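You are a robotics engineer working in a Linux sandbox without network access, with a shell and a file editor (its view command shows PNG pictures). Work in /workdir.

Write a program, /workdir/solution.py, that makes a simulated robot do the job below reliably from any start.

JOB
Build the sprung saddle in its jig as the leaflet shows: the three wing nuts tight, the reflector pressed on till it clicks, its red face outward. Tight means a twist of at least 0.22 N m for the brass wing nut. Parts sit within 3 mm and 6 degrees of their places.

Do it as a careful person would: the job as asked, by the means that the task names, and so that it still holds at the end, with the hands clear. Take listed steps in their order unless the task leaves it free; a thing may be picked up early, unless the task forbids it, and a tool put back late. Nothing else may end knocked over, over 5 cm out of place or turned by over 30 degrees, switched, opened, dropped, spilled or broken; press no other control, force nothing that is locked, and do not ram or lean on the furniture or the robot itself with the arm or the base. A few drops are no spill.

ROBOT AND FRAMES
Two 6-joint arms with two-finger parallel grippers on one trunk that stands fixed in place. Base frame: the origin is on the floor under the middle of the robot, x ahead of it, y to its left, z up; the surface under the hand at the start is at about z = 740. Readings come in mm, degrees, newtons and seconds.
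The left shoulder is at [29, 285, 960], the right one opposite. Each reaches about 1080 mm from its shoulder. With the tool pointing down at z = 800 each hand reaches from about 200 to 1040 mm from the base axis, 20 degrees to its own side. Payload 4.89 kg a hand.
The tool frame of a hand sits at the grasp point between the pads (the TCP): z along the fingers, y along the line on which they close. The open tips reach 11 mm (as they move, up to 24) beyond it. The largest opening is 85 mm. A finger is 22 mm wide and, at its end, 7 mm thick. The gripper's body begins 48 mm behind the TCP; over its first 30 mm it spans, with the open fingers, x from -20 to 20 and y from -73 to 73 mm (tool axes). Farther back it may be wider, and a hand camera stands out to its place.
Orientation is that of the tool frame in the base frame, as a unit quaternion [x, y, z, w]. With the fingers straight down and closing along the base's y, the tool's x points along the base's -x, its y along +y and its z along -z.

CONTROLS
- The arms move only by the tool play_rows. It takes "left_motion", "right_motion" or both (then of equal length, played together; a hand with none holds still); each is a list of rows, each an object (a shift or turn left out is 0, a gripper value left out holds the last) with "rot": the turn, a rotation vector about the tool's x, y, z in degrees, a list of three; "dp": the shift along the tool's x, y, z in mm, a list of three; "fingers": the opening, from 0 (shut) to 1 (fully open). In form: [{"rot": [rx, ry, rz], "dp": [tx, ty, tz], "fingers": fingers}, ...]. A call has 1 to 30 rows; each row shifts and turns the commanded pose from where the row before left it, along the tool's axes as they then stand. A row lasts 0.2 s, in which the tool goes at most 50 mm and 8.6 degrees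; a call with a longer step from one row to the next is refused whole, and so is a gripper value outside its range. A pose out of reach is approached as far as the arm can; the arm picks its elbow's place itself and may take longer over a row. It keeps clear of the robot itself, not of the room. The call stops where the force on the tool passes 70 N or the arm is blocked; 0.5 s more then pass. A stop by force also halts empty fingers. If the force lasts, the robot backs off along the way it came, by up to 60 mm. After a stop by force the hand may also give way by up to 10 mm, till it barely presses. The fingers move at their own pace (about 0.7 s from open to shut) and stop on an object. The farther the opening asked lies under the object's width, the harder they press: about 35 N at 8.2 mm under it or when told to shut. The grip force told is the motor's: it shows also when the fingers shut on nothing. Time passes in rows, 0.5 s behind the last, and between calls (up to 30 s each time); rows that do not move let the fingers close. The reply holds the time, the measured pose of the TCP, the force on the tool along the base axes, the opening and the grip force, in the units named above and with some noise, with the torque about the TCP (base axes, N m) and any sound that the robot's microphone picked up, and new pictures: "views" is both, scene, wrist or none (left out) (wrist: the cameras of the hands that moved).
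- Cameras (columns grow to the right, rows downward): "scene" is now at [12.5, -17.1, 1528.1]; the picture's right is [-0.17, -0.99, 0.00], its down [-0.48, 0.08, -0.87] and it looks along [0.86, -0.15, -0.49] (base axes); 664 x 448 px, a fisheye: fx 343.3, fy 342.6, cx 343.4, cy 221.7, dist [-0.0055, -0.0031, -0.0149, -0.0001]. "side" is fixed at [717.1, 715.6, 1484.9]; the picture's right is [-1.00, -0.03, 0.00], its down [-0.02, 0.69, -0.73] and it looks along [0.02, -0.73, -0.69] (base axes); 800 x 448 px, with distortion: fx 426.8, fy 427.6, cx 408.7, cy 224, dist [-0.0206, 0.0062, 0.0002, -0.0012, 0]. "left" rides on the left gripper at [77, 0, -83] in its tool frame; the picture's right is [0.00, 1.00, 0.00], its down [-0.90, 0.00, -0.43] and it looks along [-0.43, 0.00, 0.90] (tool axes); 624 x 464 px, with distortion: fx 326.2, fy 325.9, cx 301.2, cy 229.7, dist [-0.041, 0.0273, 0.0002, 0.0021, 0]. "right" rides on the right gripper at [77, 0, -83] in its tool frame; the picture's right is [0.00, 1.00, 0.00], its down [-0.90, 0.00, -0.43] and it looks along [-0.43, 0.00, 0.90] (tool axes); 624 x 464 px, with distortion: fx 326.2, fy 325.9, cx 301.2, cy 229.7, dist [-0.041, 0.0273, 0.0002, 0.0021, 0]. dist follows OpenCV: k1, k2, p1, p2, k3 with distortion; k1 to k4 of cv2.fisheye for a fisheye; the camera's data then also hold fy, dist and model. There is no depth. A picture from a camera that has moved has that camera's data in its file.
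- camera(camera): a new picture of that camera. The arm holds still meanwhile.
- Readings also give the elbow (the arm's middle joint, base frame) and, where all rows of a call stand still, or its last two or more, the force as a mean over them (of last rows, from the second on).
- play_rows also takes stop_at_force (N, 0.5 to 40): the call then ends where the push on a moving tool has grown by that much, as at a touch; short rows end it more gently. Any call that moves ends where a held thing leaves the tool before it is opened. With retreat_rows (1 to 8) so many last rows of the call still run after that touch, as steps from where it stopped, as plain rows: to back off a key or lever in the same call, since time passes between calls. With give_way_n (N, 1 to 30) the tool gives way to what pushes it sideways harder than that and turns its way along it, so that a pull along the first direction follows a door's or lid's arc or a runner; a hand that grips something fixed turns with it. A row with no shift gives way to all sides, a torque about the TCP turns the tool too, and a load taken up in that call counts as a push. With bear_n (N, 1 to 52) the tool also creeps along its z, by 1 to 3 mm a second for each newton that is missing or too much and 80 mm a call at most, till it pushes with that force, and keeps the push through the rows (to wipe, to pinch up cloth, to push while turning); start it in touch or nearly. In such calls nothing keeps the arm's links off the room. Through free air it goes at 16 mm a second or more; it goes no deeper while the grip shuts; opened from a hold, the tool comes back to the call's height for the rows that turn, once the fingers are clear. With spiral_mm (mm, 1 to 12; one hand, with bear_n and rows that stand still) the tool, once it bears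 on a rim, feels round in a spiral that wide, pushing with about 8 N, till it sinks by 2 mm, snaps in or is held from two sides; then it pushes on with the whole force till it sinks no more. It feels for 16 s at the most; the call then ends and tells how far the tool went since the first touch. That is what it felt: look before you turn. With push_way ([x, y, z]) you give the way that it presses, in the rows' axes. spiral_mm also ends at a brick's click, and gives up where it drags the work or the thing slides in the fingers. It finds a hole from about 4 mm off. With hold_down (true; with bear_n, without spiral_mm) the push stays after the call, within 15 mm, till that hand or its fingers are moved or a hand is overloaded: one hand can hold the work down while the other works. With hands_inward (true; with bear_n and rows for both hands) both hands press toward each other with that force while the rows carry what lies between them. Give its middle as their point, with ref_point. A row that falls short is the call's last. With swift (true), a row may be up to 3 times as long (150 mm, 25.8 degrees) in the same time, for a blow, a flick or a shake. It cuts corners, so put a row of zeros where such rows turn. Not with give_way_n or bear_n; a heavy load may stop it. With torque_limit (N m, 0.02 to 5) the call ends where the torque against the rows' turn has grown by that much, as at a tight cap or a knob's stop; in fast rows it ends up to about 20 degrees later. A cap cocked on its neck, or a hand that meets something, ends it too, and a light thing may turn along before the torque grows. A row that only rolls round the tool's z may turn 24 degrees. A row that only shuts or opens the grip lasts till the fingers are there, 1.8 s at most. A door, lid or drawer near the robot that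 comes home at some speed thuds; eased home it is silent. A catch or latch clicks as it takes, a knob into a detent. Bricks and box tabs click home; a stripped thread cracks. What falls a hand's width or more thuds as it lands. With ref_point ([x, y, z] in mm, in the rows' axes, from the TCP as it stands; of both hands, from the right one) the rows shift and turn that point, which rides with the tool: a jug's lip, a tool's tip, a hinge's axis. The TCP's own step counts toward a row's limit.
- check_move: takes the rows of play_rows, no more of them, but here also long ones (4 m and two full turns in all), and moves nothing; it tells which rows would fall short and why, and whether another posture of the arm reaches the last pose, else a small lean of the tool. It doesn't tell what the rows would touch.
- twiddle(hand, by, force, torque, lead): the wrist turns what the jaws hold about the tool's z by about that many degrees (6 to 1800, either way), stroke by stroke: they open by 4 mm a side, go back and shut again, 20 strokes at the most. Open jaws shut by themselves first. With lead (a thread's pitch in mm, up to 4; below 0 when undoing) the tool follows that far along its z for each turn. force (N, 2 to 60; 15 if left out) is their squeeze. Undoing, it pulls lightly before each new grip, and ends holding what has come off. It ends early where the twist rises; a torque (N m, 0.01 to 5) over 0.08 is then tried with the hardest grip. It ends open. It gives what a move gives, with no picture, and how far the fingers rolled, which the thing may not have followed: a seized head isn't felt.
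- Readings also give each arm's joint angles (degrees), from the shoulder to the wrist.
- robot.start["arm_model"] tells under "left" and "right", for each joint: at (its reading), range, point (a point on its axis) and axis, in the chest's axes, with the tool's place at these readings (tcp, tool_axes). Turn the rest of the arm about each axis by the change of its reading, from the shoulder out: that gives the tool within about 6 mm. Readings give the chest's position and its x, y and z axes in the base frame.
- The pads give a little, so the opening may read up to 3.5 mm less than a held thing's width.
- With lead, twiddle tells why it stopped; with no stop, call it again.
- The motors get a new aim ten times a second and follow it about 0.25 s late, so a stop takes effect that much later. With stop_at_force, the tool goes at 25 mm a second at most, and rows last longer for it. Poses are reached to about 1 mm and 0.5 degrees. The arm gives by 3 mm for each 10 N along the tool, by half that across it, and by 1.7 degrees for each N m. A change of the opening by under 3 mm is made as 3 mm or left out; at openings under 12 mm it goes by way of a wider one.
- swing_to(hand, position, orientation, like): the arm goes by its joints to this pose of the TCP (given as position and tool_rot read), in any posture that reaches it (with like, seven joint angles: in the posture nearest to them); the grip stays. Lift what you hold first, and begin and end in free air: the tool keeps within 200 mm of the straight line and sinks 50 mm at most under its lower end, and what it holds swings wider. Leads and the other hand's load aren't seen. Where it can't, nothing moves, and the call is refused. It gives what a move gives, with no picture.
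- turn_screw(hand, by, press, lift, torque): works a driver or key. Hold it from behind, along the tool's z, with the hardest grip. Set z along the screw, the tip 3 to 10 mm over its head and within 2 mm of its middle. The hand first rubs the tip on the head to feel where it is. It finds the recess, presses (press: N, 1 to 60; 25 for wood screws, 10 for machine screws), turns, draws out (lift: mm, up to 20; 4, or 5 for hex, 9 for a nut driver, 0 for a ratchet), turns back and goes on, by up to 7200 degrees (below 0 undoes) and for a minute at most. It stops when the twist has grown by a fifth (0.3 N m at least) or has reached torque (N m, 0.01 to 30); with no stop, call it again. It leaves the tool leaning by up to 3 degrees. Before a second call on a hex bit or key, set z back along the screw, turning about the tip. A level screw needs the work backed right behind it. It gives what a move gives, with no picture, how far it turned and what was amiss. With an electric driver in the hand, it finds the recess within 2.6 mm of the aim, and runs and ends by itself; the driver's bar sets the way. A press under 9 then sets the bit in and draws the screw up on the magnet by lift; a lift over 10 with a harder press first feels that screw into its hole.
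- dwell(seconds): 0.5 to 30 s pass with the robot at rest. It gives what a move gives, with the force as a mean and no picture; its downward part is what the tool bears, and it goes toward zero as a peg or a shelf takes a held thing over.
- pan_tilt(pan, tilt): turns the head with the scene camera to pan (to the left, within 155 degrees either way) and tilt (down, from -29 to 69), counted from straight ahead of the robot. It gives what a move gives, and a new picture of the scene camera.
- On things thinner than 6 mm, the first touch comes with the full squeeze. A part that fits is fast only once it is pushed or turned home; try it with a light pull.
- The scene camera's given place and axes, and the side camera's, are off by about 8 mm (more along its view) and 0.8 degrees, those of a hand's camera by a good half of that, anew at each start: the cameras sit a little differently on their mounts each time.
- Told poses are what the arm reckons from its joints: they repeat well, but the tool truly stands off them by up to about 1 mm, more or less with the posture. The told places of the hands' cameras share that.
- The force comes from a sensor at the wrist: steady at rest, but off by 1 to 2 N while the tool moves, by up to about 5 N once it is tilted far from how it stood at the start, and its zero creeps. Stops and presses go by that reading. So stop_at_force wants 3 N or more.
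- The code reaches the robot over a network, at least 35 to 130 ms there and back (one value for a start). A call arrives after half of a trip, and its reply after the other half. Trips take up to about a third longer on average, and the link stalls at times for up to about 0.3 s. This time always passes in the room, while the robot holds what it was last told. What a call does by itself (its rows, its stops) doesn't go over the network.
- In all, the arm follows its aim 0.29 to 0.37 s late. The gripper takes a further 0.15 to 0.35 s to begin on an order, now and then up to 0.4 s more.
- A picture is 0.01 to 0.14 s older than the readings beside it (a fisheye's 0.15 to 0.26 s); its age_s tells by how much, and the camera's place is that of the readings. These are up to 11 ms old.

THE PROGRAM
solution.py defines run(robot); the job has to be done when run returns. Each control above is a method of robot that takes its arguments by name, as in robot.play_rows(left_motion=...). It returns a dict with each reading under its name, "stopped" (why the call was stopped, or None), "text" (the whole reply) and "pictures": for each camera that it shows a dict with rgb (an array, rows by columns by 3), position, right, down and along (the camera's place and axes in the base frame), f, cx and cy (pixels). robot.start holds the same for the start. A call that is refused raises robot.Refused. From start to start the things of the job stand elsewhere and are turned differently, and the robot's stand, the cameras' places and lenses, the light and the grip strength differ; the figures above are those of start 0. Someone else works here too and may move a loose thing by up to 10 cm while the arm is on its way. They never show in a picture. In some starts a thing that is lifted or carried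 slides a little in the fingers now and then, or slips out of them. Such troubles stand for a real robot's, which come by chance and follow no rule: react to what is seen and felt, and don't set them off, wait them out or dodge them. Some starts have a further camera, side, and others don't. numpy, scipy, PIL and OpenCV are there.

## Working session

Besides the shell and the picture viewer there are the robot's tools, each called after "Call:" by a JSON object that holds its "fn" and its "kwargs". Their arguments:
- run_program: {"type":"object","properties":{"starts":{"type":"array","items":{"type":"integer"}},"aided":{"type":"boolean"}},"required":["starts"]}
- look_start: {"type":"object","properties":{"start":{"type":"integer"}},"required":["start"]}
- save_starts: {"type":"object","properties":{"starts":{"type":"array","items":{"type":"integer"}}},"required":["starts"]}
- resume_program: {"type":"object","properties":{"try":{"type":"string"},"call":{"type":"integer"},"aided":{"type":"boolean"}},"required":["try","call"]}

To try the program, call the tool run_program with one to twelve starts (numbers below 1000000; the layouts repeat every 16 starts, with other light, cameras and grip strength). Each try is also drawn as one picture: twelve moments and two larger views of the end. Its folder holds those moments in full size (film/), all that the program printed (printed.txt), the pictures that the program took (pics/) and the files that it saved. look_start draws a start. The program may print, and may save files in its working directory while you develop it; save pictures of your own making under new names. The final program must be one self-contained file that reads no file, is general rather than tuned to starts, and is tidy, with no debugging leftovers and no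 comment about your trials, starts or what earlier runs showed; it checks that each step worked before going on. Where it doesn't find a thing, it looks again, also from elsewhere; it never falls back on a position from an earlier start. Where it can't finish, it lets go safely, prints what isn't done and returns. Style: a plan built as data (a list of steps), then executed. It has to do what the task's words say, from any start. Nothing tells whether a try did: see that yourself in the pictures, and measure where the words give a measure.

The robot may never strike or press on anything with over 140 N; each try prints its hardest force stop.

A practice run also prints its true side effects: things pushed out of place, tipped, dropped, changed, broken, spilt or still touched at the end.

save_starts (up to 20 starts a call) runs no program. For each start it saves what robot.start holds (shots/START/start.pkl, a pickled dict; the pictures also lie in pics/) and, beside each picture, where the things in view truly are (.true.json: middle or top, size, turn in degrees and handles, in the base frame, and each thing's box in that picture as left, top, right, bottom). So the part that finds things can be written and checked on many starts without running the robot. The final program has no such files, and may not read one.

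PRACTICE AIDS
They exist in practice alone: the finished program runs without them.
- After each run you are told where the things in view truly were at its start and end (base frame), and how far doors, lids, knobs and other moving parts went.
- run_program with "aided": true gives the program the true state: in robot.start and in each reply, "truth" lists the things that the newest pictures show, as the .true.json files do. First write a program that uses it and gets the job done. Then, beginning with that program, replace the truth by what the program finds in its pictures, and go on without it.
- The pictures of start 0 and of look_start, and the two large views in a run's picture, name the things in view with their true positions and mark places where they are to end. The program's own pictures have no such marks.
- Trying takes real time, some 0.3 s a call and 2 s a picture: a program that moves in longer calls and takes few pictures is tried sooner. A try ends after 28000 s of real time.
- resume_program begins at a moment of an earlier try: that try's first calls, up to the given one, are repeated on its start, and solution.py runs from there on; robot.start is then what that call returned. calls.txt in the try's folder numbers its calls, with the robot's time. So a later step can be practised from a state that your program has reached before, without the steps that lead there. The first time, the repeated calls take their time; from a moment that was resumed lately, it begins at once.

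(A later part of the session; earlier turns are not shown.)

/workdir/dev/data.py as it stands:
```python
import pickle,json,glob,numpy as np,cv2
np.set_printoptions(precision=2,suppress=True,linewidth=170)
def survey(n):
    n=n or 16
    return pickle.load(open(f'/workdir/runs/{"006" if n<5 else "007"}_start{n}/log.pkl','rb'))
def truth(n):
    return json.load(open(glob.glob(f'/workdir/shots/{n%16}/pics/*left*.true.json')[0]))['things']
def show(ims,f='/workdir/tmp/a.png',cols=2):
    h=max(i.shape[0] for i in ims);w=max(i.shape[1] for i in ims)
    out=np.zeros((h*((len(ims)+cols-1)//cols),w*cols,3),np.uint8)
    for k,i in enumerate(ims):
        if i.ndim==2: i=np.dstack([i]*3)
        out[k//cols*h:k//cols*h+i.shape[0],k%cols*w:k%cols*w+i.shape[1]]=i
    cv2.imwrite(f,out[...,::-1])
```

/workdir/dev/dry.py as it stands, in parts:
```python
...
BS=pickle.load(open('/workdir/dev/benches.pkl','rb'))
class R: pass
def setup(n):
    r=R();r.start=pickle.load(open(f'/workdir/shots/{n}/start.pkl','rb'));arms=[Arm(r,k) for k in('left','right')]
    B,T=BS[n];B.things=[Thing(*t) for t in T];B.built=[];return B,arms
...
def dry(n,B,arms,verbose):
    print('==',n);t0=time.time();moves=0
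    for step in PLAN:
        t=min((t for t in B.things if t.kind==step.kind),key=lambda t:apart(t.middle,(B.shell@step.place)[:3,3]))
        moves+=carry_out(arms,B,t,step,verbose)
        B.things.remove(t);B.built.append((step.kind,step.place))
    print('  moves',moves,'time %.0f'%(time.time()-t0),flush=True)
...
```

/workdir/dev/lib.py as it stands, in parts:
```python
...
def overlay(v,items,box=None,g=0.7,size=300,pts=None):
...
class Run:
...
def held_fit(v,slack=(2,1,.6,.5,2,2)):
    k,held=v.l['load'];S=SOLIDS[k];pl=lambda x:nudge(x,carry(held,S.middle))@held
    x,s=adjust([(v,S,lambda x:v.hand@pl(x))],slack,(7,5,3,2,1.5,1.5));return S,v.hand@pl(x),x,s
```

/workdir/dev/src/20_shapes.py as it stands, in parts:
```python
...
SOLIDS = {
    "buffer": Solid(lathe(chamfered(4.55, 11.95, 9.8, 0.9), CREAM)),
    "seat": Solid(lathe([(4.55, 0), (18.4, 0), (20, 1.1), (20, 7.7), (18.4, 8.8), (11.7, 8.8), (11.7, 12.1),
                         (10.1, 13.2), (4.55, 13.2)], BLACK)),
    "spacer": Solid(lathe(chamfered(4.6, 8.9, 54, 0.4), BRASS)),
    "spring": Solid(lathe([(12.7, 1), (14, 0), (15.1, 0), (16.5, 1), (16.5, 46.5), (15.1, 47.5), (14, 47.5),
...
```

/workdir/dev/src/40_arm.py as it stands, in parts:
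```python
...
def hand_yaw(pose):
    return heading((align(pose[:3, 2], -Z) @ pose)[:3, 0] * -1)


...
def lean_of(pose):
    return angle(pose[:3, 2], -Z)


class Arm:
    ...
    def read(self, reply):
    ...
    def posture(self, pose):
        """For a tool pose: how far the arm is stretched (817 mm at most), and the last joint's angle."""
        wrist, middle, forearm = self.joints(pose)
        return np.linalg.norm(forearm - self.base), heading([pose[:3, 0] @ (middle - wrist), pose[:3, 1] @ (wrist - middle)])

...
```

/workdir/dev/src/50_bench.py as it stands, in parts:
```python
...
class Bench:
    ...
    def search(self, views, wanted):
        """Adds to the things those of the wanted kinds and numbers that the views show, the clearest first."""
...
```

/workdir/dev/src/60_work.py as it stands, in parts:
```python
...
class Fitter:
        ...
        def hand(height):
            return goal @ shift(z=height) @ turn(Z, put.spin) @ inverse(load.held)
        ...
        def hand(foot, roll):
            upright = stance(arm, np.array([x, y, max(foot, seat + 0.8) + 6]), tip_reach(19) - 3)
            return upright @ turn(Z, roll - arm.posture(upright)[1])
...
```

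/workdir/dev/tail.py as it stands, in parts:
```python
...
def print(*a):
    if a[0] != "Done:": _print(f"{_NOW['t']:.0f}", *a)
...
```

```bash
cd /workdir && awk '$1>890 && $1<985' runs/021_start4/trace.txt | cut -c1-190 | grep -v "fit sight\|fit refit_shell" | head -80; echo; awk '$1>755 && $1<835' runs/021_start6/trace.txt | cut -c1-190 | grep -v "fit sight\|fit refit_shell" | head -80
```

```text
 893.2 c363      fit inspect v93 [0.36 0.03 0.56 1.49 0.36 0.5 ] 0.57
 893.2 c363      fit inspect v93 [-0.01  0.01  0.    0.    0.01 -0.  ] 0.59
 893.2 c363      fit inspect v93 [ 1.35 -0.96 -0.    0.   -0.01  0.01] 0.53
 905.5 c365      fit find_slot v95 [-1.51  1.04  1.61  0.52 -0.28 -0.47] 0.61
 905.5 c365     slot -0.18 [-0.56  0.83  0.  ]
 905.5 c365      fit find_slot v95 [-1.51  1.04  1.61  0.52 -0.28 -0.47] 0.61
 905.5 c365     slot 2.18 [ 0.56 -0.83 -0.  ]
 905.5 c365   inspect True reflector [815.5 396.9 755.9] tilt 90 
 905.5 c365   grip left reflector [815.5 396.9 755.9] tilt 90 cost 16 direct False lean 30 yaw 125 open 61
 914.1 c367     feel short 0.0 F [-0.1 -0.4 -0.7] w 61.2 lean 30 at [819.8 390.7 773.9]
 916.3 c368    gripped 44.0 27.3 [-0.2 -0.7 -0.8] [ 0.25 -0.39  0.54]
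 916.3 c368   set_down
 924.2 c370      fit refit_load v96 [-2.71 -0.05 -0.28  0.03  0.98  0.36] 0.56
 924.2 c370    held 44.0 26.8 
 928.6 c372     feel short 5.16 F [ 0.1 -0.8 -0.2] w 44.0 lean 60 at [579.1 -16.4 764. ]
 930.9 c374   choose right reflector [579.1   0.2 753.9] tilt 0 cost 2 direct True lean 0 yaw -0 open 34
 939.7 c377      fit inspect v98 [-0.2  -0.05  1.01  0.19  0.49  0.3 ] 0.72
 939.7 c377      fit inspect v98 [ 0.01 -0.02  0.01  0.   -0.   -0.  ] 0.71
 939.7 c377      fit inspect v98 [0.24 0.18 0.05 0.01 0.01 0.35] 0.65
 939.7 c377      fit find_slot v98 [-0.24 -0.17  0.96  0.17  0.29 -0.33] 0.72
 939.7 c377     slot 0.0 [ 0.01 -0.    1.  ]
 939.7 c377      fit find_slot v98 [-0.24 -0.17  0.96  0.17  0.29 -0.33] 0.72
 939.7 c377     slot -0.19 [-0.01  0.   -1.  ]
 939.7 c377   inspect True reflector [579.2   0.3 754. ] tilt 0 
 939.7 c377   grip right reflector [579.2   0.3 754. ] tilt 0 cost 1 direct False lean 0 yaw 0 open 34
 944.1 c379     feel short 0.0 F [ 0.5  0.1 -0.6] w 33.7 lean 0 at [579.4   1.4 775. ]
 945.6 c380   TROUBLE the fingers did not close on the reflector
 953.8 c384   sight None
 953.8 c384   choose right reflector [579.2   0.3 754. ] tilt 0 cost 3 direct True lean 0 yaw 0 open 34
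 959.0 c386      fit inspect v102 [ 0.18 -0.1  -0.07 -0.33  0.    0.79] 0.03
 959.0 c386      fit inspect v102 [-0.  0. -0.  0. -0. -0.] 0.02
 959.0 c386   inspect False reflector [579.2   0.3 754. ] tilt 0 
 959.0 c386   MISSING {'reflector': 1}
 965.3 c389   search {'reflector': 1} left {} ['reflector [942.8  82.  755.9] tilt 90 0.64']
 965.3 c389   TROUBLE no reflector is within reach
 973.4 c393   sight None
 973.4 c393   TROUBLE no reflector is within reach
 981.0 c397   sight None
 981.0 c397   TROUBLE no reflector is within reach

 756.1 c311     twist False [783.3 -58.6 857.9] F [-1.  -0.3  1.1] M [-0.01  0.12  0.3 ] w 18.0 j -122.8
 757.6 c312     twist False [783.3 -58.6 857.9] F [-0.4 -0.7  0.1] M [0.05 0.14 0.29] w 18.0 j -114.8
 759.1 c313     twist False [783.3 -58.7 857.9] F [-1.7 -1.2  1.1] M [ 0.15 -0.15  0.38] w 18.4 j -107.0
 760.6 c314     twist False [783.3 -58.7 857.9] F [-1.3 -1.1  1.7] M [0.08 0.06 0.42] w 18.4 j -99.2
 762.0 c315     twist False [783.3 -58.7 857.8] F [-0.7 -0.3  0.4] M [ 0.12 -0.18  0.47] w 18.4 j -91.0
 763.5 c316     twist False [783.3 -58.7 857.8] F [-1.1 -1.1  1.3] M [ 0.02 -0.08  0.56] w 18.4 j -83.2
 768.8 c319   sight [ 0.1   0.26 -0.54]
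 768.8 c319 == nut on the rear right stud cpu 63 real 1769 mem 450
 768.8 c319   choose right nut [1002.2 -332.7  748. ] tilt 128 cost 161 direct False lean 12 yaw -2 open 56
 775.3 c321      fit inspect v92 [-0.27 -0.33  0.3  -0.1   0.82 -0.82] 0.68
 775.3 c321      fit inspect v92 [-0.04  0.   -0.02  0.   -0.    0.  ] 0.69
 775.3 c321   inspect True nut [1001.9 -333.1  748.3] tilt 129 [ 217.9 -275.1  -91.7]
 775.3 c321   grip right nut [1001.9 -333.1  748.3] tilt 129 cost 12 direct False lean 11 yaw -3 open 56
 780.4 c323     feel short 0.0 F [-0.3 -0.1  0.3] w 56.4 lean 11 at [1003.1 -332.9  764.9]
 782.4 c324    gripped 38.1 42.4 [-0.1  0.1  0.2] [ 0.12  0.13 -0.34]
 782.4 c324   set_down
 786.7 c325      fit refit_load v93 [ 0.46 -0.09 -0.17 -0.06  2.21  0.05] 0.61
 786.7 c325    held 38.1 42.3 [-198.2   60.3  -54.3]
 790.8 c327     feel short 0.0 F [ 0.2  2.4 -0.6] w 38.1 lean 50 at [577.3  -3.8 764.2]
 793.0 c329   choose right nut [585.5   0.8 750.3] tilt 92 cost 110 direct False lean 12 yaw 30 open 56
 798.6 c331      fit inspect v95 [ 0.77  0.78  0.    1.99 -3.03  2.72] 0.18
 798.6 c331      fit inspect v95 [-0.02  0.   -0.01  0.   -0.   -0.  ] 0.46
 798.6 c331   inspect True nut [584.5   4.3 749.1] tilt 87 [-199.5   62.3  -90.9]
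 798.6 c331   grip right nut [584.5   4.3 749.1] tilt 87 cost 11 direct False lean 7 yaw 31 open 55
 803.2 c333     feel short 0.0 F [-0.4 -0.4  0.8] w 55.8 lean 7 at [586.5   6.2 765. ]
 805.6 c335    gripped 36.7 42.6 [-0.6 -0.3  1.3] [-0.55  0.68 -0.15]
 805.6 c335   set_down
 808.5 c336      fit refit_load v96 [-0.38 -0.25 -0.04 -0.01  0.88  0.16] 0.26
 808.5 c336      fit refit_load v96 [-0.42 -0.    0.54  3.75  2.53  3.01] 0.43
 808.5 c336      fit refit_load v96 [ 0.52 -0.86 -1.05 -0.23  2.62  1.64] 0.44
 808.5 c336      fit refit_load v96 [-0.15 -0.87 -0.14 -0.21 -0.27  1.69] 0.43
 808.5 c336    held 17.3 43.4 [-203.8   55.6  -50.2]
 813.6 c338     feel short 4.39 F [-0.2  1.1 -0.4] w 17.3 lean 25 at [583.6   2.3 766.5]
 815.8 c340   choose right nut [584.6   1.9 750.8] tilt 0 cost 11 direct True lean 5 yaw 28 open 37
 819.6 c342      fit inspect v98 [-0.37 -0.73 -0.08  0.22 -0.45 -1.13] 0.03
 819.6 c342      fit inspect v98 [ 0. -0. -0.  0.  0.  0.] 0.1
 819.6 c342   inspect False nut [584.6   1.9 750.8] tilt 0 [-199.4   59.9  -89.2]
 819.6 c342   MISSING {'nut': 1}
 826.2 c345   search {'nut': 1} left {} ['reflector [795.  299.3 764. ] tilt 0 0.72', 'nut [915.2 -90.7 758.3] tilt 92 0.46']
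 826.2 c345   TROUBLE no nut is within reach
 833.8 c349   sight None
 833.8 c349   TROUBLE no nut is within reach
```

```bash
cd /workdir && cat > tmp/q.py <<'E'
exec(open('/workdir/dev/lib.py').read())
rows=[]
for name,ks,kind in (('021_start14',(50,51,52),'spring'),('021_start4',(103,104,105),'reflector'),('021_start6',(99,100,101),'nut')):
    R=Run(name);t=[t for t in R.views[ks[-1]+1]['things'] if t[0]==kind][-1]
    print(name,[R.views[k]['tag'] for k in ks],t[1][:3,3])
    rows.append(np.hstack([overlay(R[k],[(SOLIDS[kind],t[1])],'all') for k in ks]))
cv2.imwrite('tmp/a.png',np.vstack(rows)[...,::-1])
E
python tmp/q.py; cat runs/021_start14/printed.txt | tail -3
```

```text
021_start14 ['take_stock', 'take_stock', 'take_stock'] [945.46  78.38 764.61]
021_start4 ['take_stock', 'take_stock', 'take_stock'] [927.76  82.13 754.37]
021_start6 ['take_stock', 'take_stock', 'take_stock'] [ 912.38 -101.32  758.62]
358 Trouble: no spring is within reach
365 Stopped (8 attempts failed). Not done: spring on the rear left stud; cup on the rear right stud; cup on the rear left stud; frame on the studs; buffer on the nose stud; buffer on the rear left stud; buffer on the rear right stud; nut on the nose stud; nut on the rear left stud; nut on the rear right stud; post in the socket; collar on the socket; reflector on the tab
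end 368.8 built 5 pictures 73 cpu 63 real 518 mem 447
```

View /workdir/tmp/a.png

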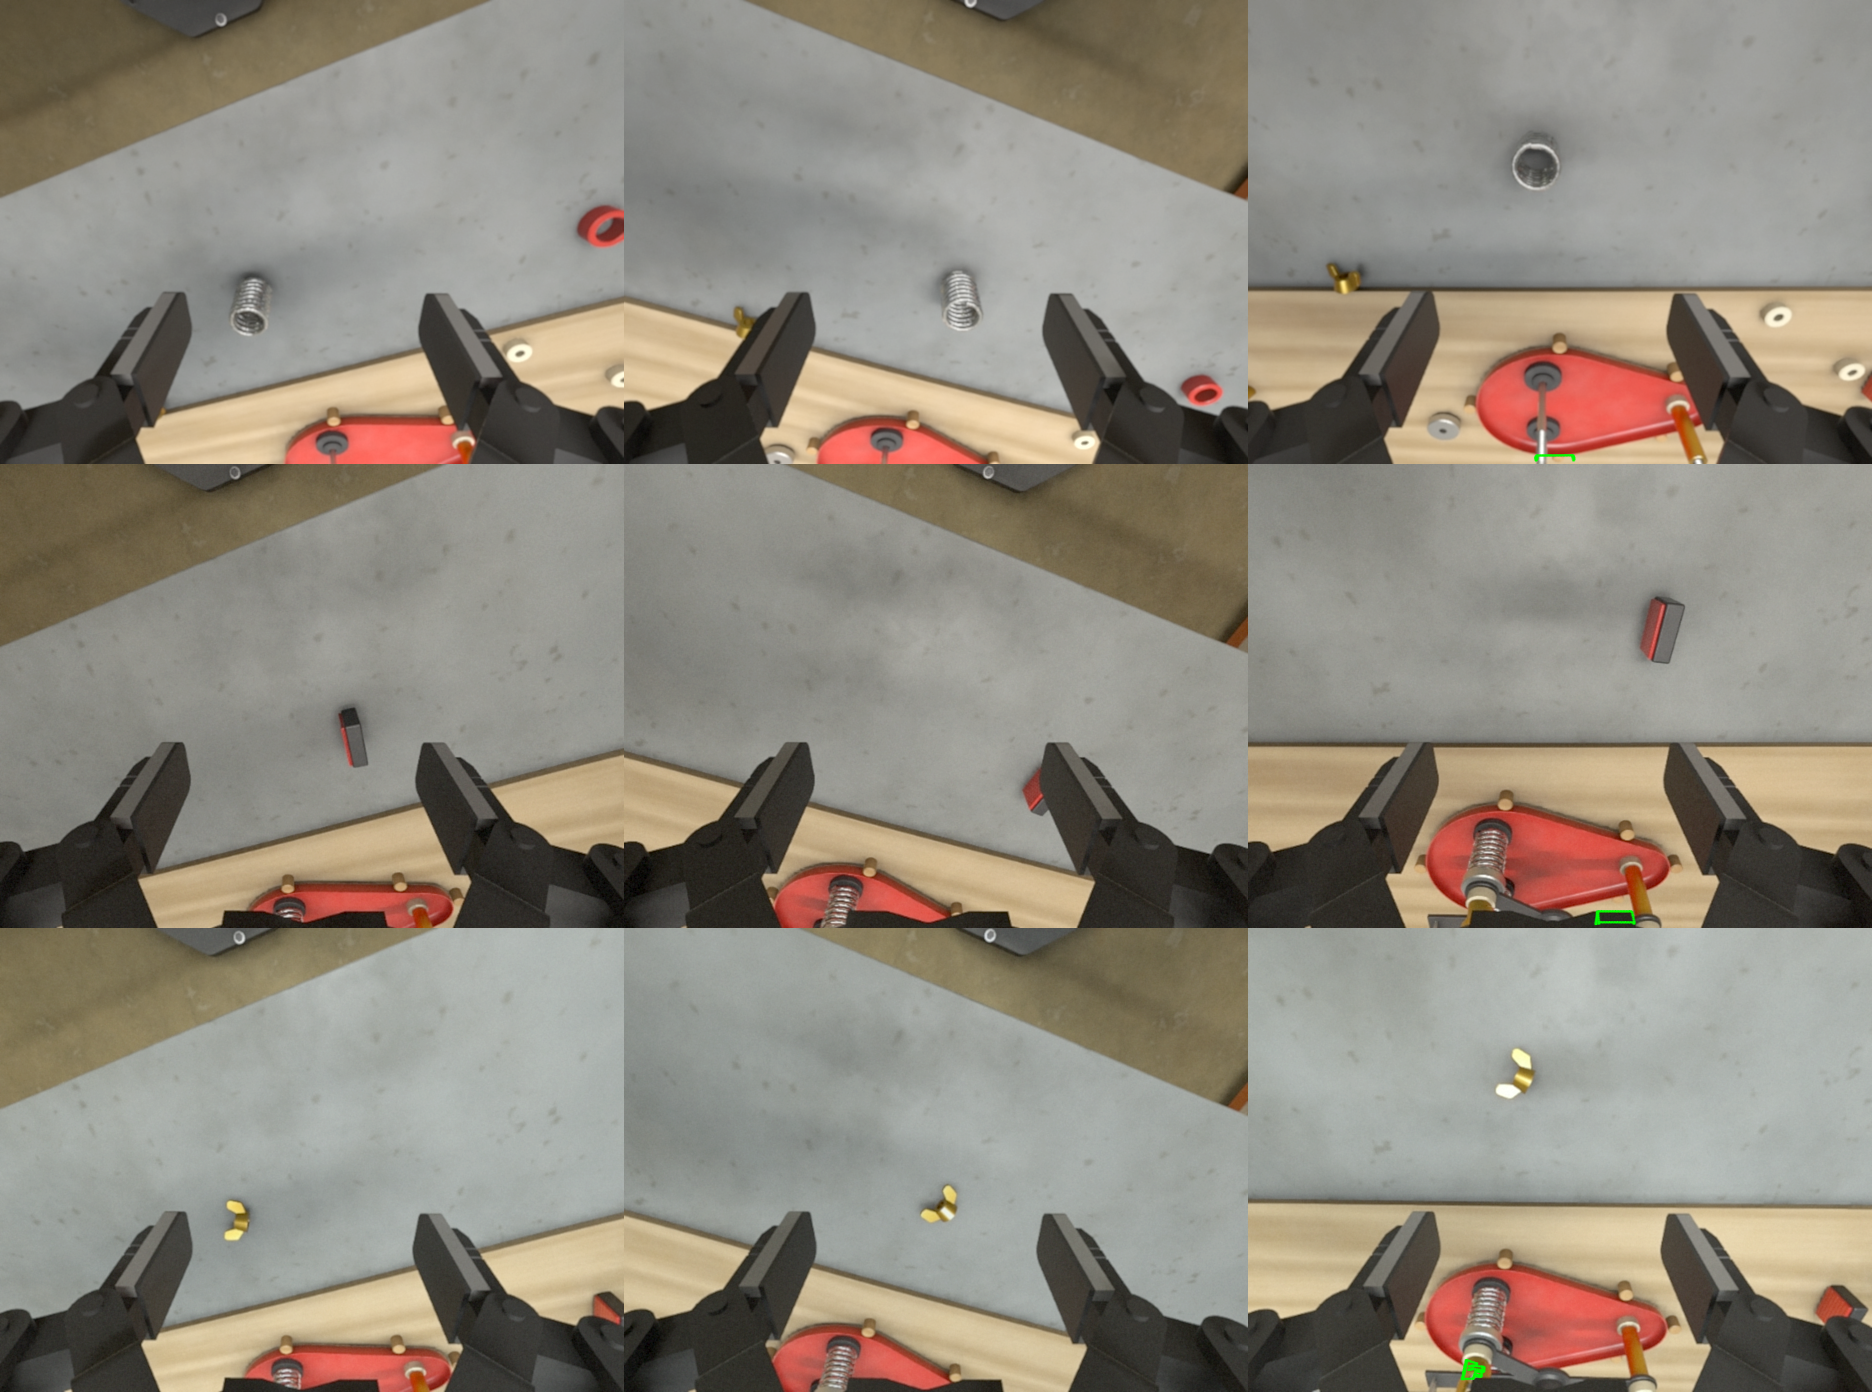

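```bash
cd /workdir && cat > tmp/q.py <<'E'
exec(open('/workdir/dev/dry.py').read().split("if __name__")[0])
np.set_printoptions(precision=2,suppress=True,linewidth=200)
R=Run('021_start14');B,arms=setup(14);a=arms[1]
for k in (46,47,48):
    l=R.views[k];print(k,l['tag'],l['t'],l['pose'][:3,3],lean_of(l['pose']),hand_yaw(l['pose']),a.posture(l['pose']),l['load'] and l['load'][1][:3,3])
v=R[47];kind,held=v.l['load'];print(v.l['truth'] and [t for t in (v.l['truth']) if 'coil' in t['name']])
held2=R.views[48]['load'][1]
print(held,held2)
cv2.imwrite('tmp/a.png',np.hstack([overlay(v,[(SOLIDS[kind],v.hand@held)],size=600),overlay(v,[(SOLIDS[kind],v.hand@held2)],size=600),overlay(R[48],[(SOLIDS[kind],R[48].hand@held2)],size=600)])[...,::-1])
E
python tmp/q.py; sed -n 95,97p runs/021_start14/calls.txt; ls runs/021_start14/pics | sed -n 95,110p
```

```text
95 263.5 s play_rows
96 264.8 s play_rows
97 266.8 s play_rows
104_left.json
104_left.png
110_left.json
110_left.png
112_right.json
112_right.png
113_right.json
113_right.png
118_right.json
118_right.png
124_right.json
124_right.png
126_right.json
126_right.png
130_right.json
130_right.pngTraceback (most recent call last):
  File "/workdir/tmp/q.py", line 3, in <module>
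    R=Run('021_start14');B,arms=setup(14);a=arms[1]
                                ~~~~~^^^^
  File "<string>", line 6, in setup
TypeError: 'Run' object is not callable
```

View /workdir/tmp/a.png

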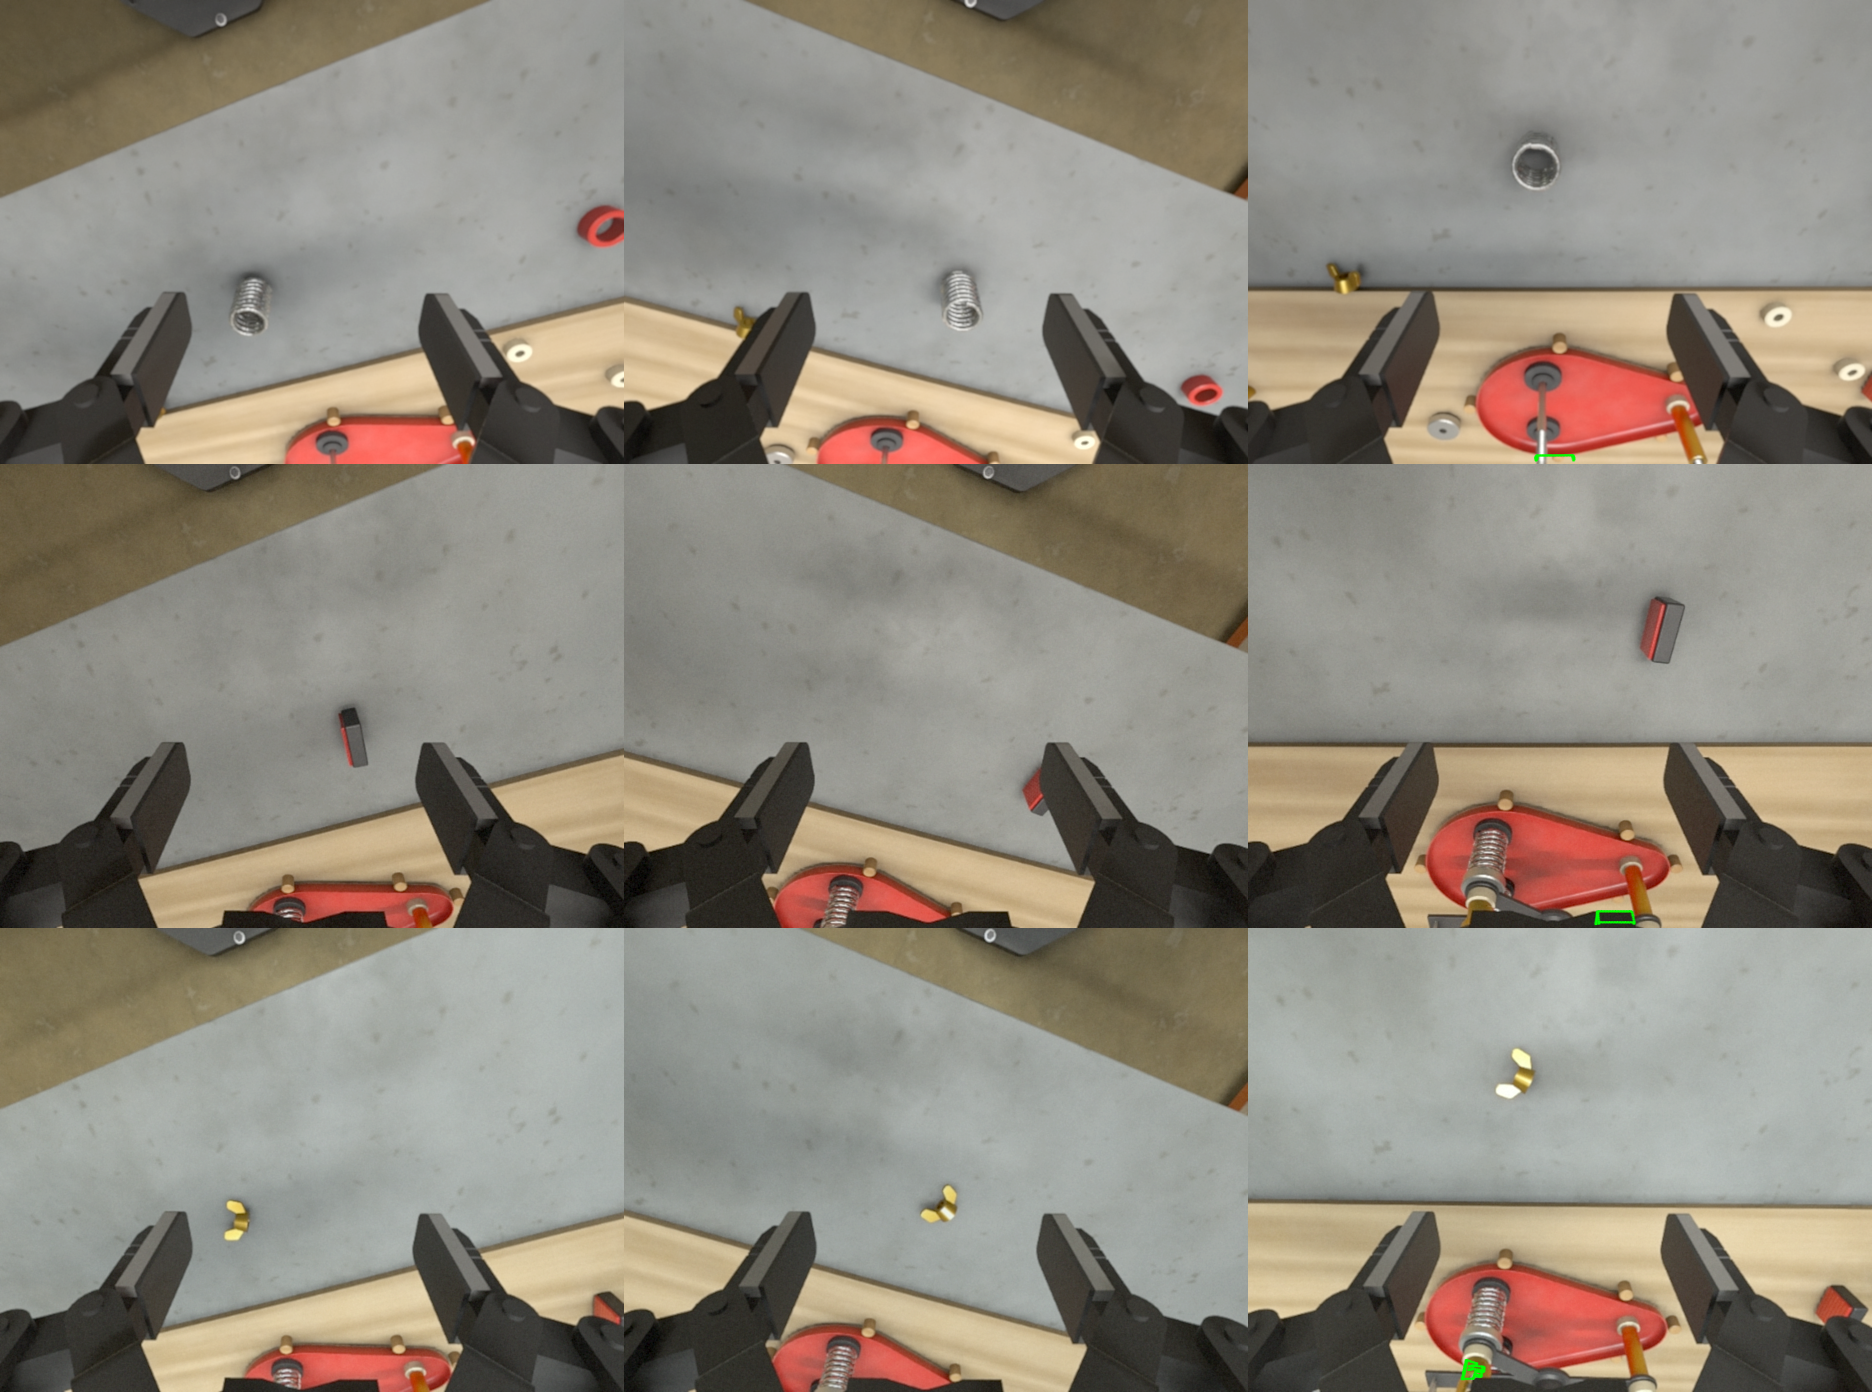

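```bash
cd /workdir && sed -i 's/^class R: pass/class _R: pass/; s/r=R();r.start/r=_R();r.start/' dev/dry.py && python tmp/q.py; awk '$1>262 && $1<280' runs/021_start14/trace.txt | cut -c1-190
```

```text
46 inspect 242.6 [927.86 -72.93 850.68] 19.332630994504935 14.985934586856084 (np.float64(755.1553498425727), np.float64(-1.4455527754815891)) None
47 insert 251.3 [873.36  41.27 912.88] 20.159186600518264 15.000528908045451 (np.float64(764.1251458056967), np.float64(6.5716847887268095)) [10.94  0.   46.52]
48 sight 275.6 [843.96  22.77 848.98] 9.90717744053396 29.908332333181757 (np.float64(757.8449515557072), np.float64(-9.224979949950223)) None
[{'name': 'coil spring', 'centre': [879.0, 43.0, 890.0], 'size': [34.0, 34.0, 48.0], 'yaw': 172.0, 'tilt': 0, 'foot_top_z': [866.0, 914.0]}, {'name': 'coil spring', 'centre': [876.0, -183.0, 773.0], 'size': [34.0, 34.0, 48.0], 'yaw': -40.0, 'tilt': 0, 'foot_top_z': [749.0, 797.0]}]
 263.5 c95      feel short 0.0 F [ 0.3  0.7 -1.2] w 33.5 lean 8 at [870.5  40.2 896. ]
 264.8 c96    TROUBLE the right hand did not get where it was sent
 266.8 c97      feel short 0.0 F [-0.2  0.6 -1.1] w 33.5 lean 8 at [876.2  40.8 926.7]
 266.8 c97    set_down
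 275.6 c101      fit refit_shell v48 [-0.33  0.15  0.09 -0.01  0.    0.03] 0.68
 275.6 c101      fit sight v48 [ 0.07  0.08  0.57  0.09 -0.16 -0.  ] 0.08
 278.2 c102      fit refit_shell v49 [ 0.17  0.15  0.07 -0.02  0.04 -0.11] 0.66
 278.2 c102      fit sight v49 [ 0.11  0.04  0.49  0.06 -0.31  0.  ] 0.06
 278.2 c102   sight None
 278.2 c102   MISSING {'spring': 1}Traceback (most recent call last):
  File "/workdir/tmp/q.py", line 7, in <module>
    held2=R.views[48]['load'][1]
          ~~~~~~~~~~~~~~~~~~~^^^
TypeError: 'NoneType' object is not subscriptable
```

```bash
cd /workdir && cat > tmp/q2.py <<'E'
import glob,re
for d in sorted(glob.glob('runs/01[6-9]*')+glob.glob('runs/021*')):
    try: L=open(d+'/trace.txt').read().split('\n')
    except OSError: continue
    fits=[];step=''
    for l in L:
        if ' == ' in l: step=l.split('== ')[1].split()[0]
        m=re.search(r'fit refit_load (v\d+) \[(.*)\] ([\d.]+)$',l)
        if m: fits.append((m.group(1),[float(x) for x in m.group(2).split()],float(m.group(3))))
        if ' held ' in l:
            x=fits[0][1]
            if len(fits)>1 or max(map(abs,x[:3]))>1.8 or max(map(abs,x[3:]))>4 or step=='spring':
                print(d[5:],fits[0][0],step,[round(a,1) for a in x],[f[2] for f in fits],l.split('held')[1][:50])
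            fits=[]
E
python tmp/q2.py
```

```text
017_start2 v45 spring [0.1, 0.1, 0.7, 0.0, -0.9, -0.1] [0.45]  32.9 31.5 [ 0.4  0.2 -1.6]
017_start2 v49 spring [-0.7, 0.2, 0.2, -0.2, -3.5, -0.2] [0.52]  33.6 31.8 [ 1.   0.4 -1.1]
017_start2 v79 nut [-0.4, -0.1, -0.1, -0.0, 0.2, 0.1] [0.34, 0.56]  18.7 31.7 [115.2 443.  120.8]
017_start2 v86 nut [0.6, 0.0, -0.1, 0.0, -0.8, -0.1] [0.3, 0.63]  18.7 31.7 [ 0.1  0.9 -1.5]
017_start2 v87 nut [0.3, -0.1, -0.1, -0.0, -0.4, -0.2] [0.29, 0.64]  18.7 31.2 [ 0.3  0.3 -1.8]
017_start2 v88 nut [-0.2, -0.1, -0.1, 0.1, 0.3, -0.1] [0.26, 0.67]  18.7 31.1 [ 0.8  0.3 -2.2]
017_start2 v89 nut [-0.5, -0.0, -0.1, 0.0, -0.4, 0.1] [0.27, 0.67]  18.7 31.7 [ 0.4  0.9 -1.9]
017_start2 v90 nut [-0.3, -0.0, -0.1, 0.0, -0.3, 0.2] [0.26, 0.66]  18.7 31.9 [ 1.1 -0.  -1.8]
017_start2 v91 nut [-0.3, 0.0, -0.1, 0.0, -0.2, 0.1] [0.26, 0.63]  18.7 31.6 [ 0.5  0.4 -1.5]
017_start2 v92 nut [-0.2, -0.1, -0.1, 0.1, -0.1, 0.0] [0.25, 0.63]  18.7 32.0 [ 0.4  0.4 -1.4]
017_start2 v93 nut [0.3, -0.1, -0.1, -0.0, -0.6, 0.1] [0.26, 0.64]  18.7 31.8 [ 0.8 -0.2 -1.4]
017_start2 v99 nut [0.5, 0.0, -0.0, -0.0, -0.8, 0.1] [0.29, 0.68]  18.7 31.4 [ 0.3  0.3 -1.2]
017_start2 v100 nut [0.5, 0.0, -0.0, -0.0, -0.8, 0.2] [0.29, 0.68]  18.7 32.0 [ 1.   0.6 -1.6]
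017_start2 v101 nut [0.6, 0.1, -0.0, -0.0, -0.8, 0.1] [0.28, 0.67]  18.7 31.6 [ 1.   0.7 -1.4]
017_start2 v102 nut [0.5, 0.0, -0.0, -0.0, -0.6, 0.1] [0.3, 0.69]  18.7 31.6 [-0.1  0.2 -1.4]
017_start2 v103 nut [0.4, -0.0, -0.1, -0.0, -0.8, 0.6] [0.32, 0.69]  18.7 31.8 [ 0.9  0.7 -1.3]
017_start2 v104 nut [-0.1, 0.1, -0.1, -0.0, -1.2, 0.1] [0.33, 0.7]  18.7 31.6 [ 0.7  0.3 -1.9]
017_start2 v105 nut [0.2, 0.1, -0.1, -0.0, -1.1, 0.2] [0.33, 0.69]  18.7 32.0 [ 0.6  0.3 -1.5]
017_start2 v106 nut [0.2, 0.1, -0.0, -0.0, -0.2, 0.8] [0.24, 0.63]  18.7 32.0 [ 0.5  0.2 -1.8]
017_start2 v112 nut [0.6, 0.1, 0.0, -0.0, 0.1, 0.2] [0.29, 0.7]  18.7 31.4 [ 0.3  0.  -1.2]
017_start2 v113 nut [0.7, 0.0, -0.0, 0.0, 0.2, 0.1] [0.27, 0.69]  18.7 32.0 [ 0.6  1.1 -1.9]
017_start2 v114 nut [0.5, 0.0, 0.0, -0.0, 0.1, 0.1] [0.29, 0.7]  18.7 31.9 [ 0.8  1.1 -2.1]
017_start2 v115 nut [0.5, 0.1, 0.0, -0.0, -0.0, 0.2] [0.28, 0.7]  18.7 32.4 [ 0.8  0.7 -2.2]
017_start2 v116 nut [0.6, -0.2, -0.0, -0.0, -0.3, 0.3] [0.28, 0.67]  18.7 31.6 [ 0.5  0.3 -2.5]
017_start2 v117 nut [-2.7, -0.0, -0.1, -0.0, 0.5, 0.0] [0.43]  18.7 31.9 [ 2.6  2.4 -8.6]
017_start2 v118 nut [-2.0, 0.0, -0.1, -0.1, -0.4, -0.1] [0.31, 0.65]  18.7 31.8 [ 1.4  1.3 -3.2]
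017_start2 v119 nut [-2.2, 0.1, -0.2, -0.0, -0.5, -0.0] [0.36, 0.64]  18.7 32.1 [ 0.5 -0.3 -2.1]
017_start2 v125 nut [0.1, 0.0, -0.1, -0.0, -1.2, 0.1] [0.3, 0.71]  18.7 31.7 [ 0.4  0.7 -1.1]
017_start2 v126 nut [0.2, 0.0, -0.0, -0.0, -0.8, 0.2] [0.3, 0.72]  18.7 31.7 [ 1.1  0.8 -1.9]
017_start2 v127 nut [0.3, 0.0, -0.1, 0.0, -0.8, 0.2] [0.3, 0.7]  18.7 31.9 [ 0.8  0.9 -2.1]
017_start2 v128 nut [0.6, 0.0, -0.0, -0.0, -0.0, 0.2] [0.29, 0.71]  18.7 31.8 [ 1.2  0.7 -1.6]
017_start2 v129 nut [0.4, -0.1, -0.1, -0.0, -0.0, 0.8] [0.22, 0.69]  18.7 31.7 [ 0.4  0.2 -2. ]
017_start2 v130 nut [0.5, 0.0, -0.1, -0.0, -0.2, 0.1] [0.31, 0.71]  18.7 31.8 [ 0.4  0.3 -1.3]
017_start2 v137 nut [0.5, 0.0, -0.1, -0.0, -1.1, 0.0] [0.28, 0.69]  18.7 31.6 [ 0.3  0.2 -1.7]
017_start2 v138 nut [0.4, 0.1, -0.1, -0.0, -1.1, 0.2] [0.29, 0.7]  18.7 31.7 [ 1.1  0.7 -1.9]
017_start2 v139 nut [0.5, 0.0, -0.1, -0.0, -1.0, 0.2] [0.29, 0.68]  18.7 31.8 [ 0.4  0.3 -1.3]
017_start2 v140 nut [0.0, 0.0, -0.1, 0.0, -1.1, 0.1] [0.29, 0.71]  18.7 31.6 [ 0.3  0.6 -1.9]
017_start2 v141 nut [0.7, -0.2, -0.0, 0.0, 0.0, 0.1] [0.32, 0.67]  18.7 31.9 [ 1.1  0.9 -1.7]
017_start2 v142 nut [0.1, -0.1, -0.1, 0.0, -1.5, -0.0] [0.3, 0.65]  18.7 31.8 [ 0.2  0.  -1.6]
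017_start2 v143 nut [0.1, -0.1, -0.1, 0.0, -1.5, 0.1] [0.29, 0.68]  18.7 31.4 [ 0.2  0.1 -1.9]
017_start2 v144 nut [0.1, 0.1, -0.1, -0.1, -0.2, 0.6] [0.26, 0.63]  18.7 31.6 [ 0.2 -0.3 -1.4]
018_start0 v38 spring [1.1, 0.1, 0.5, 0.0, 1.2, -0.0] [0.36, 0.44]  33.1 34.8 [-0.5  0.5 -1.1]
018_start0 v42 spring [-0.5, 0.1, 0.2, 0.1, 1.8, -0.7] [0.35, 0.38]  32.8 34.9 [ 0.7 -0.  -2.4]
018_start0 v45 spring [-1.1, 0.1, 0.0, 0.3, -3.4, 0.2] [0.52]  32.8 34.5 [ 0.6  0.2 -1. ]
018_start0 v46 spring [-0.1, -0.0, 0.2, 0.1, -0.5, 0.0] [0.51]  32.8 34.3 [ 1.  -0.4 -0.8]
018_start12 v38 spring [-1.6, 0.2, 0.3, 0.1, -2.1, -0.5] [0.42]  33.5 41.8 [ 0.5 -0.1 -0.9]
018_start12 v42 spring [-0.9, 0.1, 0.4, 0.0, -2.6, -0.2] [0.4]  34.0 41.8 [ 0.3  0.5 -0.8]Traceback (most recent call last):
  File "/workdir/tmp/q2.py", line 11, in <module>
    x=fits[0][1]
      ~~~~^^^
IndexError: list index out of range
```

```bash
cd /workdir && sed -i "s/glob.glob('runs\/01\[6-9\]\*')/glob.glob('runs\/01[8-9]*')/; s/if ' held ' in l:/if '   held ' in l and fits:/" tmp/q2.py && python tmp/q2.py
```

```text
018_start0 v38 spring [1.1, 0.1, 0.5, 0.0, 1.2, -0.0] [0.36, 0.44]  33.1 34.8 [-0.5  0.5 -1.1]
018_start0 v42 spring [-0.5, 0.1, 0.2, 0.1, 1.8, -0.7] [0.35, 0.38]  32.8 34.9 [ 0.7 -0.  -2.4]
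018_start0 v45 spring [-1.1, 0.1, 0.0, 0.3, -3.4, 0.2] [0.52]  32.8 34.5 [ 0.6  0.2 -1. ]
018_start0 v46 spring [-0.1, -0.0, 0.2, 0.1, -0.5, 0.0] [0.51]  32.8 34.3 [ 1.  -0.4 -0.8]
018_start12 v38 spring [-1.6, 0.2, 0.3, 0.1, -2.1, -0.5] [0.42]  33.5 41.8 [ 0.5 -0.1 -0.9]
018_start12 v42 spring [-0.9, 0.1, 0.4, 0.0, -2.6, -0.2] [0.4]  34.0 41.8 [ 0.3  0.5 -0.8]
018_start2 v38 spring [0.4, 0.2, 0.5, 0.0, 0.3, 0.1] [0.43]  32.9 31.7 [ 0.8  0.1 -2.4]
018_start2 v42 spring [0.4, 0.3, -0.4, -0.1, -1.5, 0.4] [0.47]  33.6 31.8 [ 0.6  0.  -1.3]
018_start7 v38 spring [-1.6, -0.1, 0.3, 0.0, -2.9, -0.3] [0.44]  32.8 32.7 [ 0.8  0.4 -1. ]
018_start7 v42 spring [-1.2, 0.1, 0.5, -0.0, -3.8, -0.1] [0.47]  33.6 32.0 [-0.1 -0.2 -1.4]
018_start7 v54 frame [0.1, 0.0, 3.1, -0.2, 0.2, -0.4] [0.67]  29.6 32.8 [-0.2  0.3  0.6]
018_start7 v95 reflector [0.6, -0.0, -0.2, 0.0, -0.4, 0.1] [0.17, 0.42]  44.0 32.2 
019_start1 v38 spring [-0.5, 0.3, 0.3, 0.2, -1.3, -0.0] [0.55]  33.6 36.9 [ 0.7 -1.2 -1.6]
019_start1 v42 spring [-0.5, 0.2, 0.2, -0.0, -1.1, -0.3] [0.34, 0.44]  33.2 36.8 [ 1.6  0.4 -0.8]
019_start1 v43 spring [-0.1, 0.2, 0.1, -0.3, 0.8, 1.1] [0.41]  33.2 36.6 [ 1.5  0.3 -1.3]
019_start1 v44 spring [0.1, 0.0, -0.0, -0.3, 0.3, 1.0] [0.46]  33.2 36.8 [ 1.6  0.1 -1. ]
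019_start1 v45 spring [-0.1, -0.0, -0.1, -0.1, 0.1, 0.4] [0.46]  33.2 37.1 [ 1.8  0.5 -0.3]
019_start1 v98 reflector [0.2, -0.2, 0.3, -0.1, 2.0, -0.7] [0.35, 0.62]  44.0 36.7 
019_start10 v47 spring [0.9, 0.0, 0.5, 0.2, 1.8, -0.8] [0.46]  33.6 38.5 [-0.8  0.5 -1.2]
019_start10 v51 spring [-0.6, -0.1, -0.2, 0.1, -1.7, -0.6] [0.29, 0.41]  32.8 38.4 [ 4.5  2.9 -0.9]
019_start10 v54 spring [-0.5, 0.2, 0.2, -0.0, -3.1, -0.1] [0.55]  34.0 38.6 [ 0.8  0.7 -1.2]
019_start11 v60 spacer [1.7, -0.6, 0.0, 0.2, 0.5, -2.4] [0.3, 0.65]  18.0 36.3 [-5.2  6.9  2.5]
019_start11 v61 spacer [-2.1, 0.1, -0.2, 0.0, -0.2, -0.5] [0.67]  18.0 36.0 [-5.   6.9  2.8]
019_start11 v62 spacer [-1.9, 0.0, -0.5, 0.0, -0.7, -0.0] [0.69]  18.0 35.9 [-4.3  6.9  2.6]
019_start11 v73 spring [-1.6, 0.2, 0.1, -0.3, -2.6, 1.0] [0.45]  34.0 35.9 [-4.6  7.3  0. ]
019_start11 v77 spring [1.1, -0.0, 0.7, 0.1, 1.4, -0.8] [0.35, 0.42]  32.9 35.9 [-6.8  6.5  0.5]
019_start14 v40 spring [2.0, -0.1, 0.4, 0.2, 2.5, -1.4] [0.39, 0.36]  33.5 37.7 [-1.7 -1.3 -2.5]
019_start14 v41 spring [-0.2, 0.0, 0.1, 0.1, 0.1, -0.4] [0.38, 0.37]  33.5 38.3 [-1.3 -1.  -2.3]
019_start14 v45 spring [-1.6, 0.1, 0.1, 0.0, -1.3, -0.2] [0.42]  33.5 38.1 [ 1.   0.6 -0.8]
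019_start5 v47 spring [-0.5, 0.1, 0.6, 0.1, 0.6, -0.8] [0.4]  33.3 29.9 [ 0.3 -0.4 -2.1]
019_start5 v51 spring [0.5, -0.1, 0.4, 0.3, 1.4, -0.5] [0.43]  32.8 29.9 [-0.9 -0.7 -2. ]
019_start5 v85 nut [-0.3, 0.2, 0.0, 0.2, 0.1, -4.2] [0.56]  18.9 29.6 [-87.2 453.5 116.2]
019_start9 v38 spring [-1.1, 0.3, 0.5, -0.1, -3.5, 0.4] [0.49]  34.1 26.4 [ 0.6  0.1 -1.3]
019_start9 v52 spring [0.9, -0.0, -0.4, 0.0, 1.7, 0.5] [0.37, 0.52]  32.8 25.9 [-2.2 -0.3  1.7]
019_start9 v60 spring [-0.4, 0.2, 0.0, -0.1, -0.6, -0.0] [0.39, 0.37]  33.2 25.4 [ 0.4  0.6 -4.6]
021_start11 v39 spring [-0.9, 0.2, 0.3, 0.0, -1.1, -0.1] [0.43]  34.0 35.8 [-0.1 -0.1 -1.4]
021_start11 v43 spring [-0.1, 0.0, 0.2, 0.1, 0.5, -0.8] [0.3, 0.41, 0.4, 0.4]  32.9 35.7 [-0.   0.2 -4.4]
021_start14 v47 spring [-0.8, 0.2, 0.7, 0.0, -0.7, -0.0] [0.35, 0.45, 0.39, 0.41]  33.5 37.6 [ 4.2  1.5 -3. ]
021_start14 v55 spring [1.4, -0.2, 0.6, 0.3, 2.2, -1.7] [0.37, 0.4, 0.41, 0.29]  33.5 36.9 [-1.3 -0.5 -1.9]
021_start3 v45 spring [0.5, 0.1, 0.4, 0.2, 0.5, -0.6] [0.43]  34.1 28.0 [-1.5 -0.1 -2.7]
021_start3 v49 spring [0.7, -0.1, 0.6, 0.2, 1.6, -0.2] [0.38, 0.43, 0.44, 0.43]  32.9 27.8 [-1.5 -0.5 -2.5]
021_start3 v77 nut [0.3, 0.1, 0.3, 0.1, 0.2, -0.2] [0.31, 0.35, 0.37, 0.35]  18.0 27.8 [167.7 294.3 125.3]
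021_start3 v105 reflector [-2.4, -0.0, -0.5, -0.1, 1.1, 0.2] [0.59]  44.0 27.5 
021_start4 v38 spring [-1.8, 0.3, 0.5, -0.1, -3.7, 0.4] [0.45]  32.8 26.6 [ 0.9  0.2 -1.3]
021_start4 v42 spring [-0.4, 0.1, 0.3, -0.0, -0.6, 0.1] [0.49]  33.7 26.6 [ 0.5 -0.1 -1.1]
021_start4 v96 reflector [-2.7, -0.1, -0.3, 0.0, 1.0, 0.4] [0.56]  44.0 26.8 
021_start5 v49 spring [0.2, 0.0, 0.6, 0.1, 1.3, -0.9] [0.41]  33.3 29.6 [-0.3 -0.5 -1.5]
021_start5 v53 spring [0.2, -0.0, 0.5, 0.0, -0.1, 0.5] [0.38, 0.46, 0.46, 0.41]  32.8 29.9 [-1.  -0.1 -2.3]
021_start5 v91 nut [2.3, -0.6, 0.2, 0.1, 0.7, -0.4] [0.2, 0.7, 0.71, 0.67]  38.1 29.6 [ 0.5  0.  -1. ]
021_start5 v107 nut [-2.5, -0.1, -0.2, -0.0, -0.3, 0.2] [0.23, 0.55, 0.59, 0.56]  17.3 30.1 [ 0.1 -0.5 -1. ]
021_start5 v110 nut [-0.2, 0.0, 0.2, 0.3, -0.6, 5.6] [0.54]  18.9 30.0 [ 0.1  0.6 -1.2]
021_start6 v38 spring [-2.1, 0.2, -0.1, -0.3, -3.1, 0.6] [0.45]  34.0 43.0 [1.4 0.8 0.2]
021_start6 v39 spring [-0.1, 0.0, -0.1, -0.1, -0.3, 0.1] [0.46]  34.0 42.8 [ 1.9 -0.2 -0.4]
021_start6 v40 spring [0.0, -0.0, -0.1, -0.0, -0.8, 0.1] [0.45]  34.0 42.4 [ 2.   0.4 -0.5]
021_start6 v44 spring [-1.2, 0.1, 0.3, 0.1, -2.7, 0.0] [0.5]  32.6 42.7 [ 1.  -0.  -2.2]
021_start6 v96 nut [-0.4, -0.2, -0.0, -0.0, 0.9, 0.2] [0.26, 0.43, 0.44, 0.43]  17.3 43.4 [-203.8   55.6  -50.2]
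```

```bash
cd /workdir && cat > tmp/q.py <<'E'
exec(open('/workdir/dev/lib.py').read())
ims=[]
for name,k in (('021_start14',47),('019_start10',51),('021_start11',43),('021_start6',38),('019_start9',52),('019_start1',42)):
    R=Run(name);v=R[k];S,T,x,s=held_fit(v)
    ims.append(overlay(v,[(S,T)],size=520))
cv2.imwrite('tmp/a.png',np.vstack([np.hstack(ims[:3]),np.hstack(ims[3:])])[...,::-1])
E
python tmp/q.py
```

```text
(no output)
```

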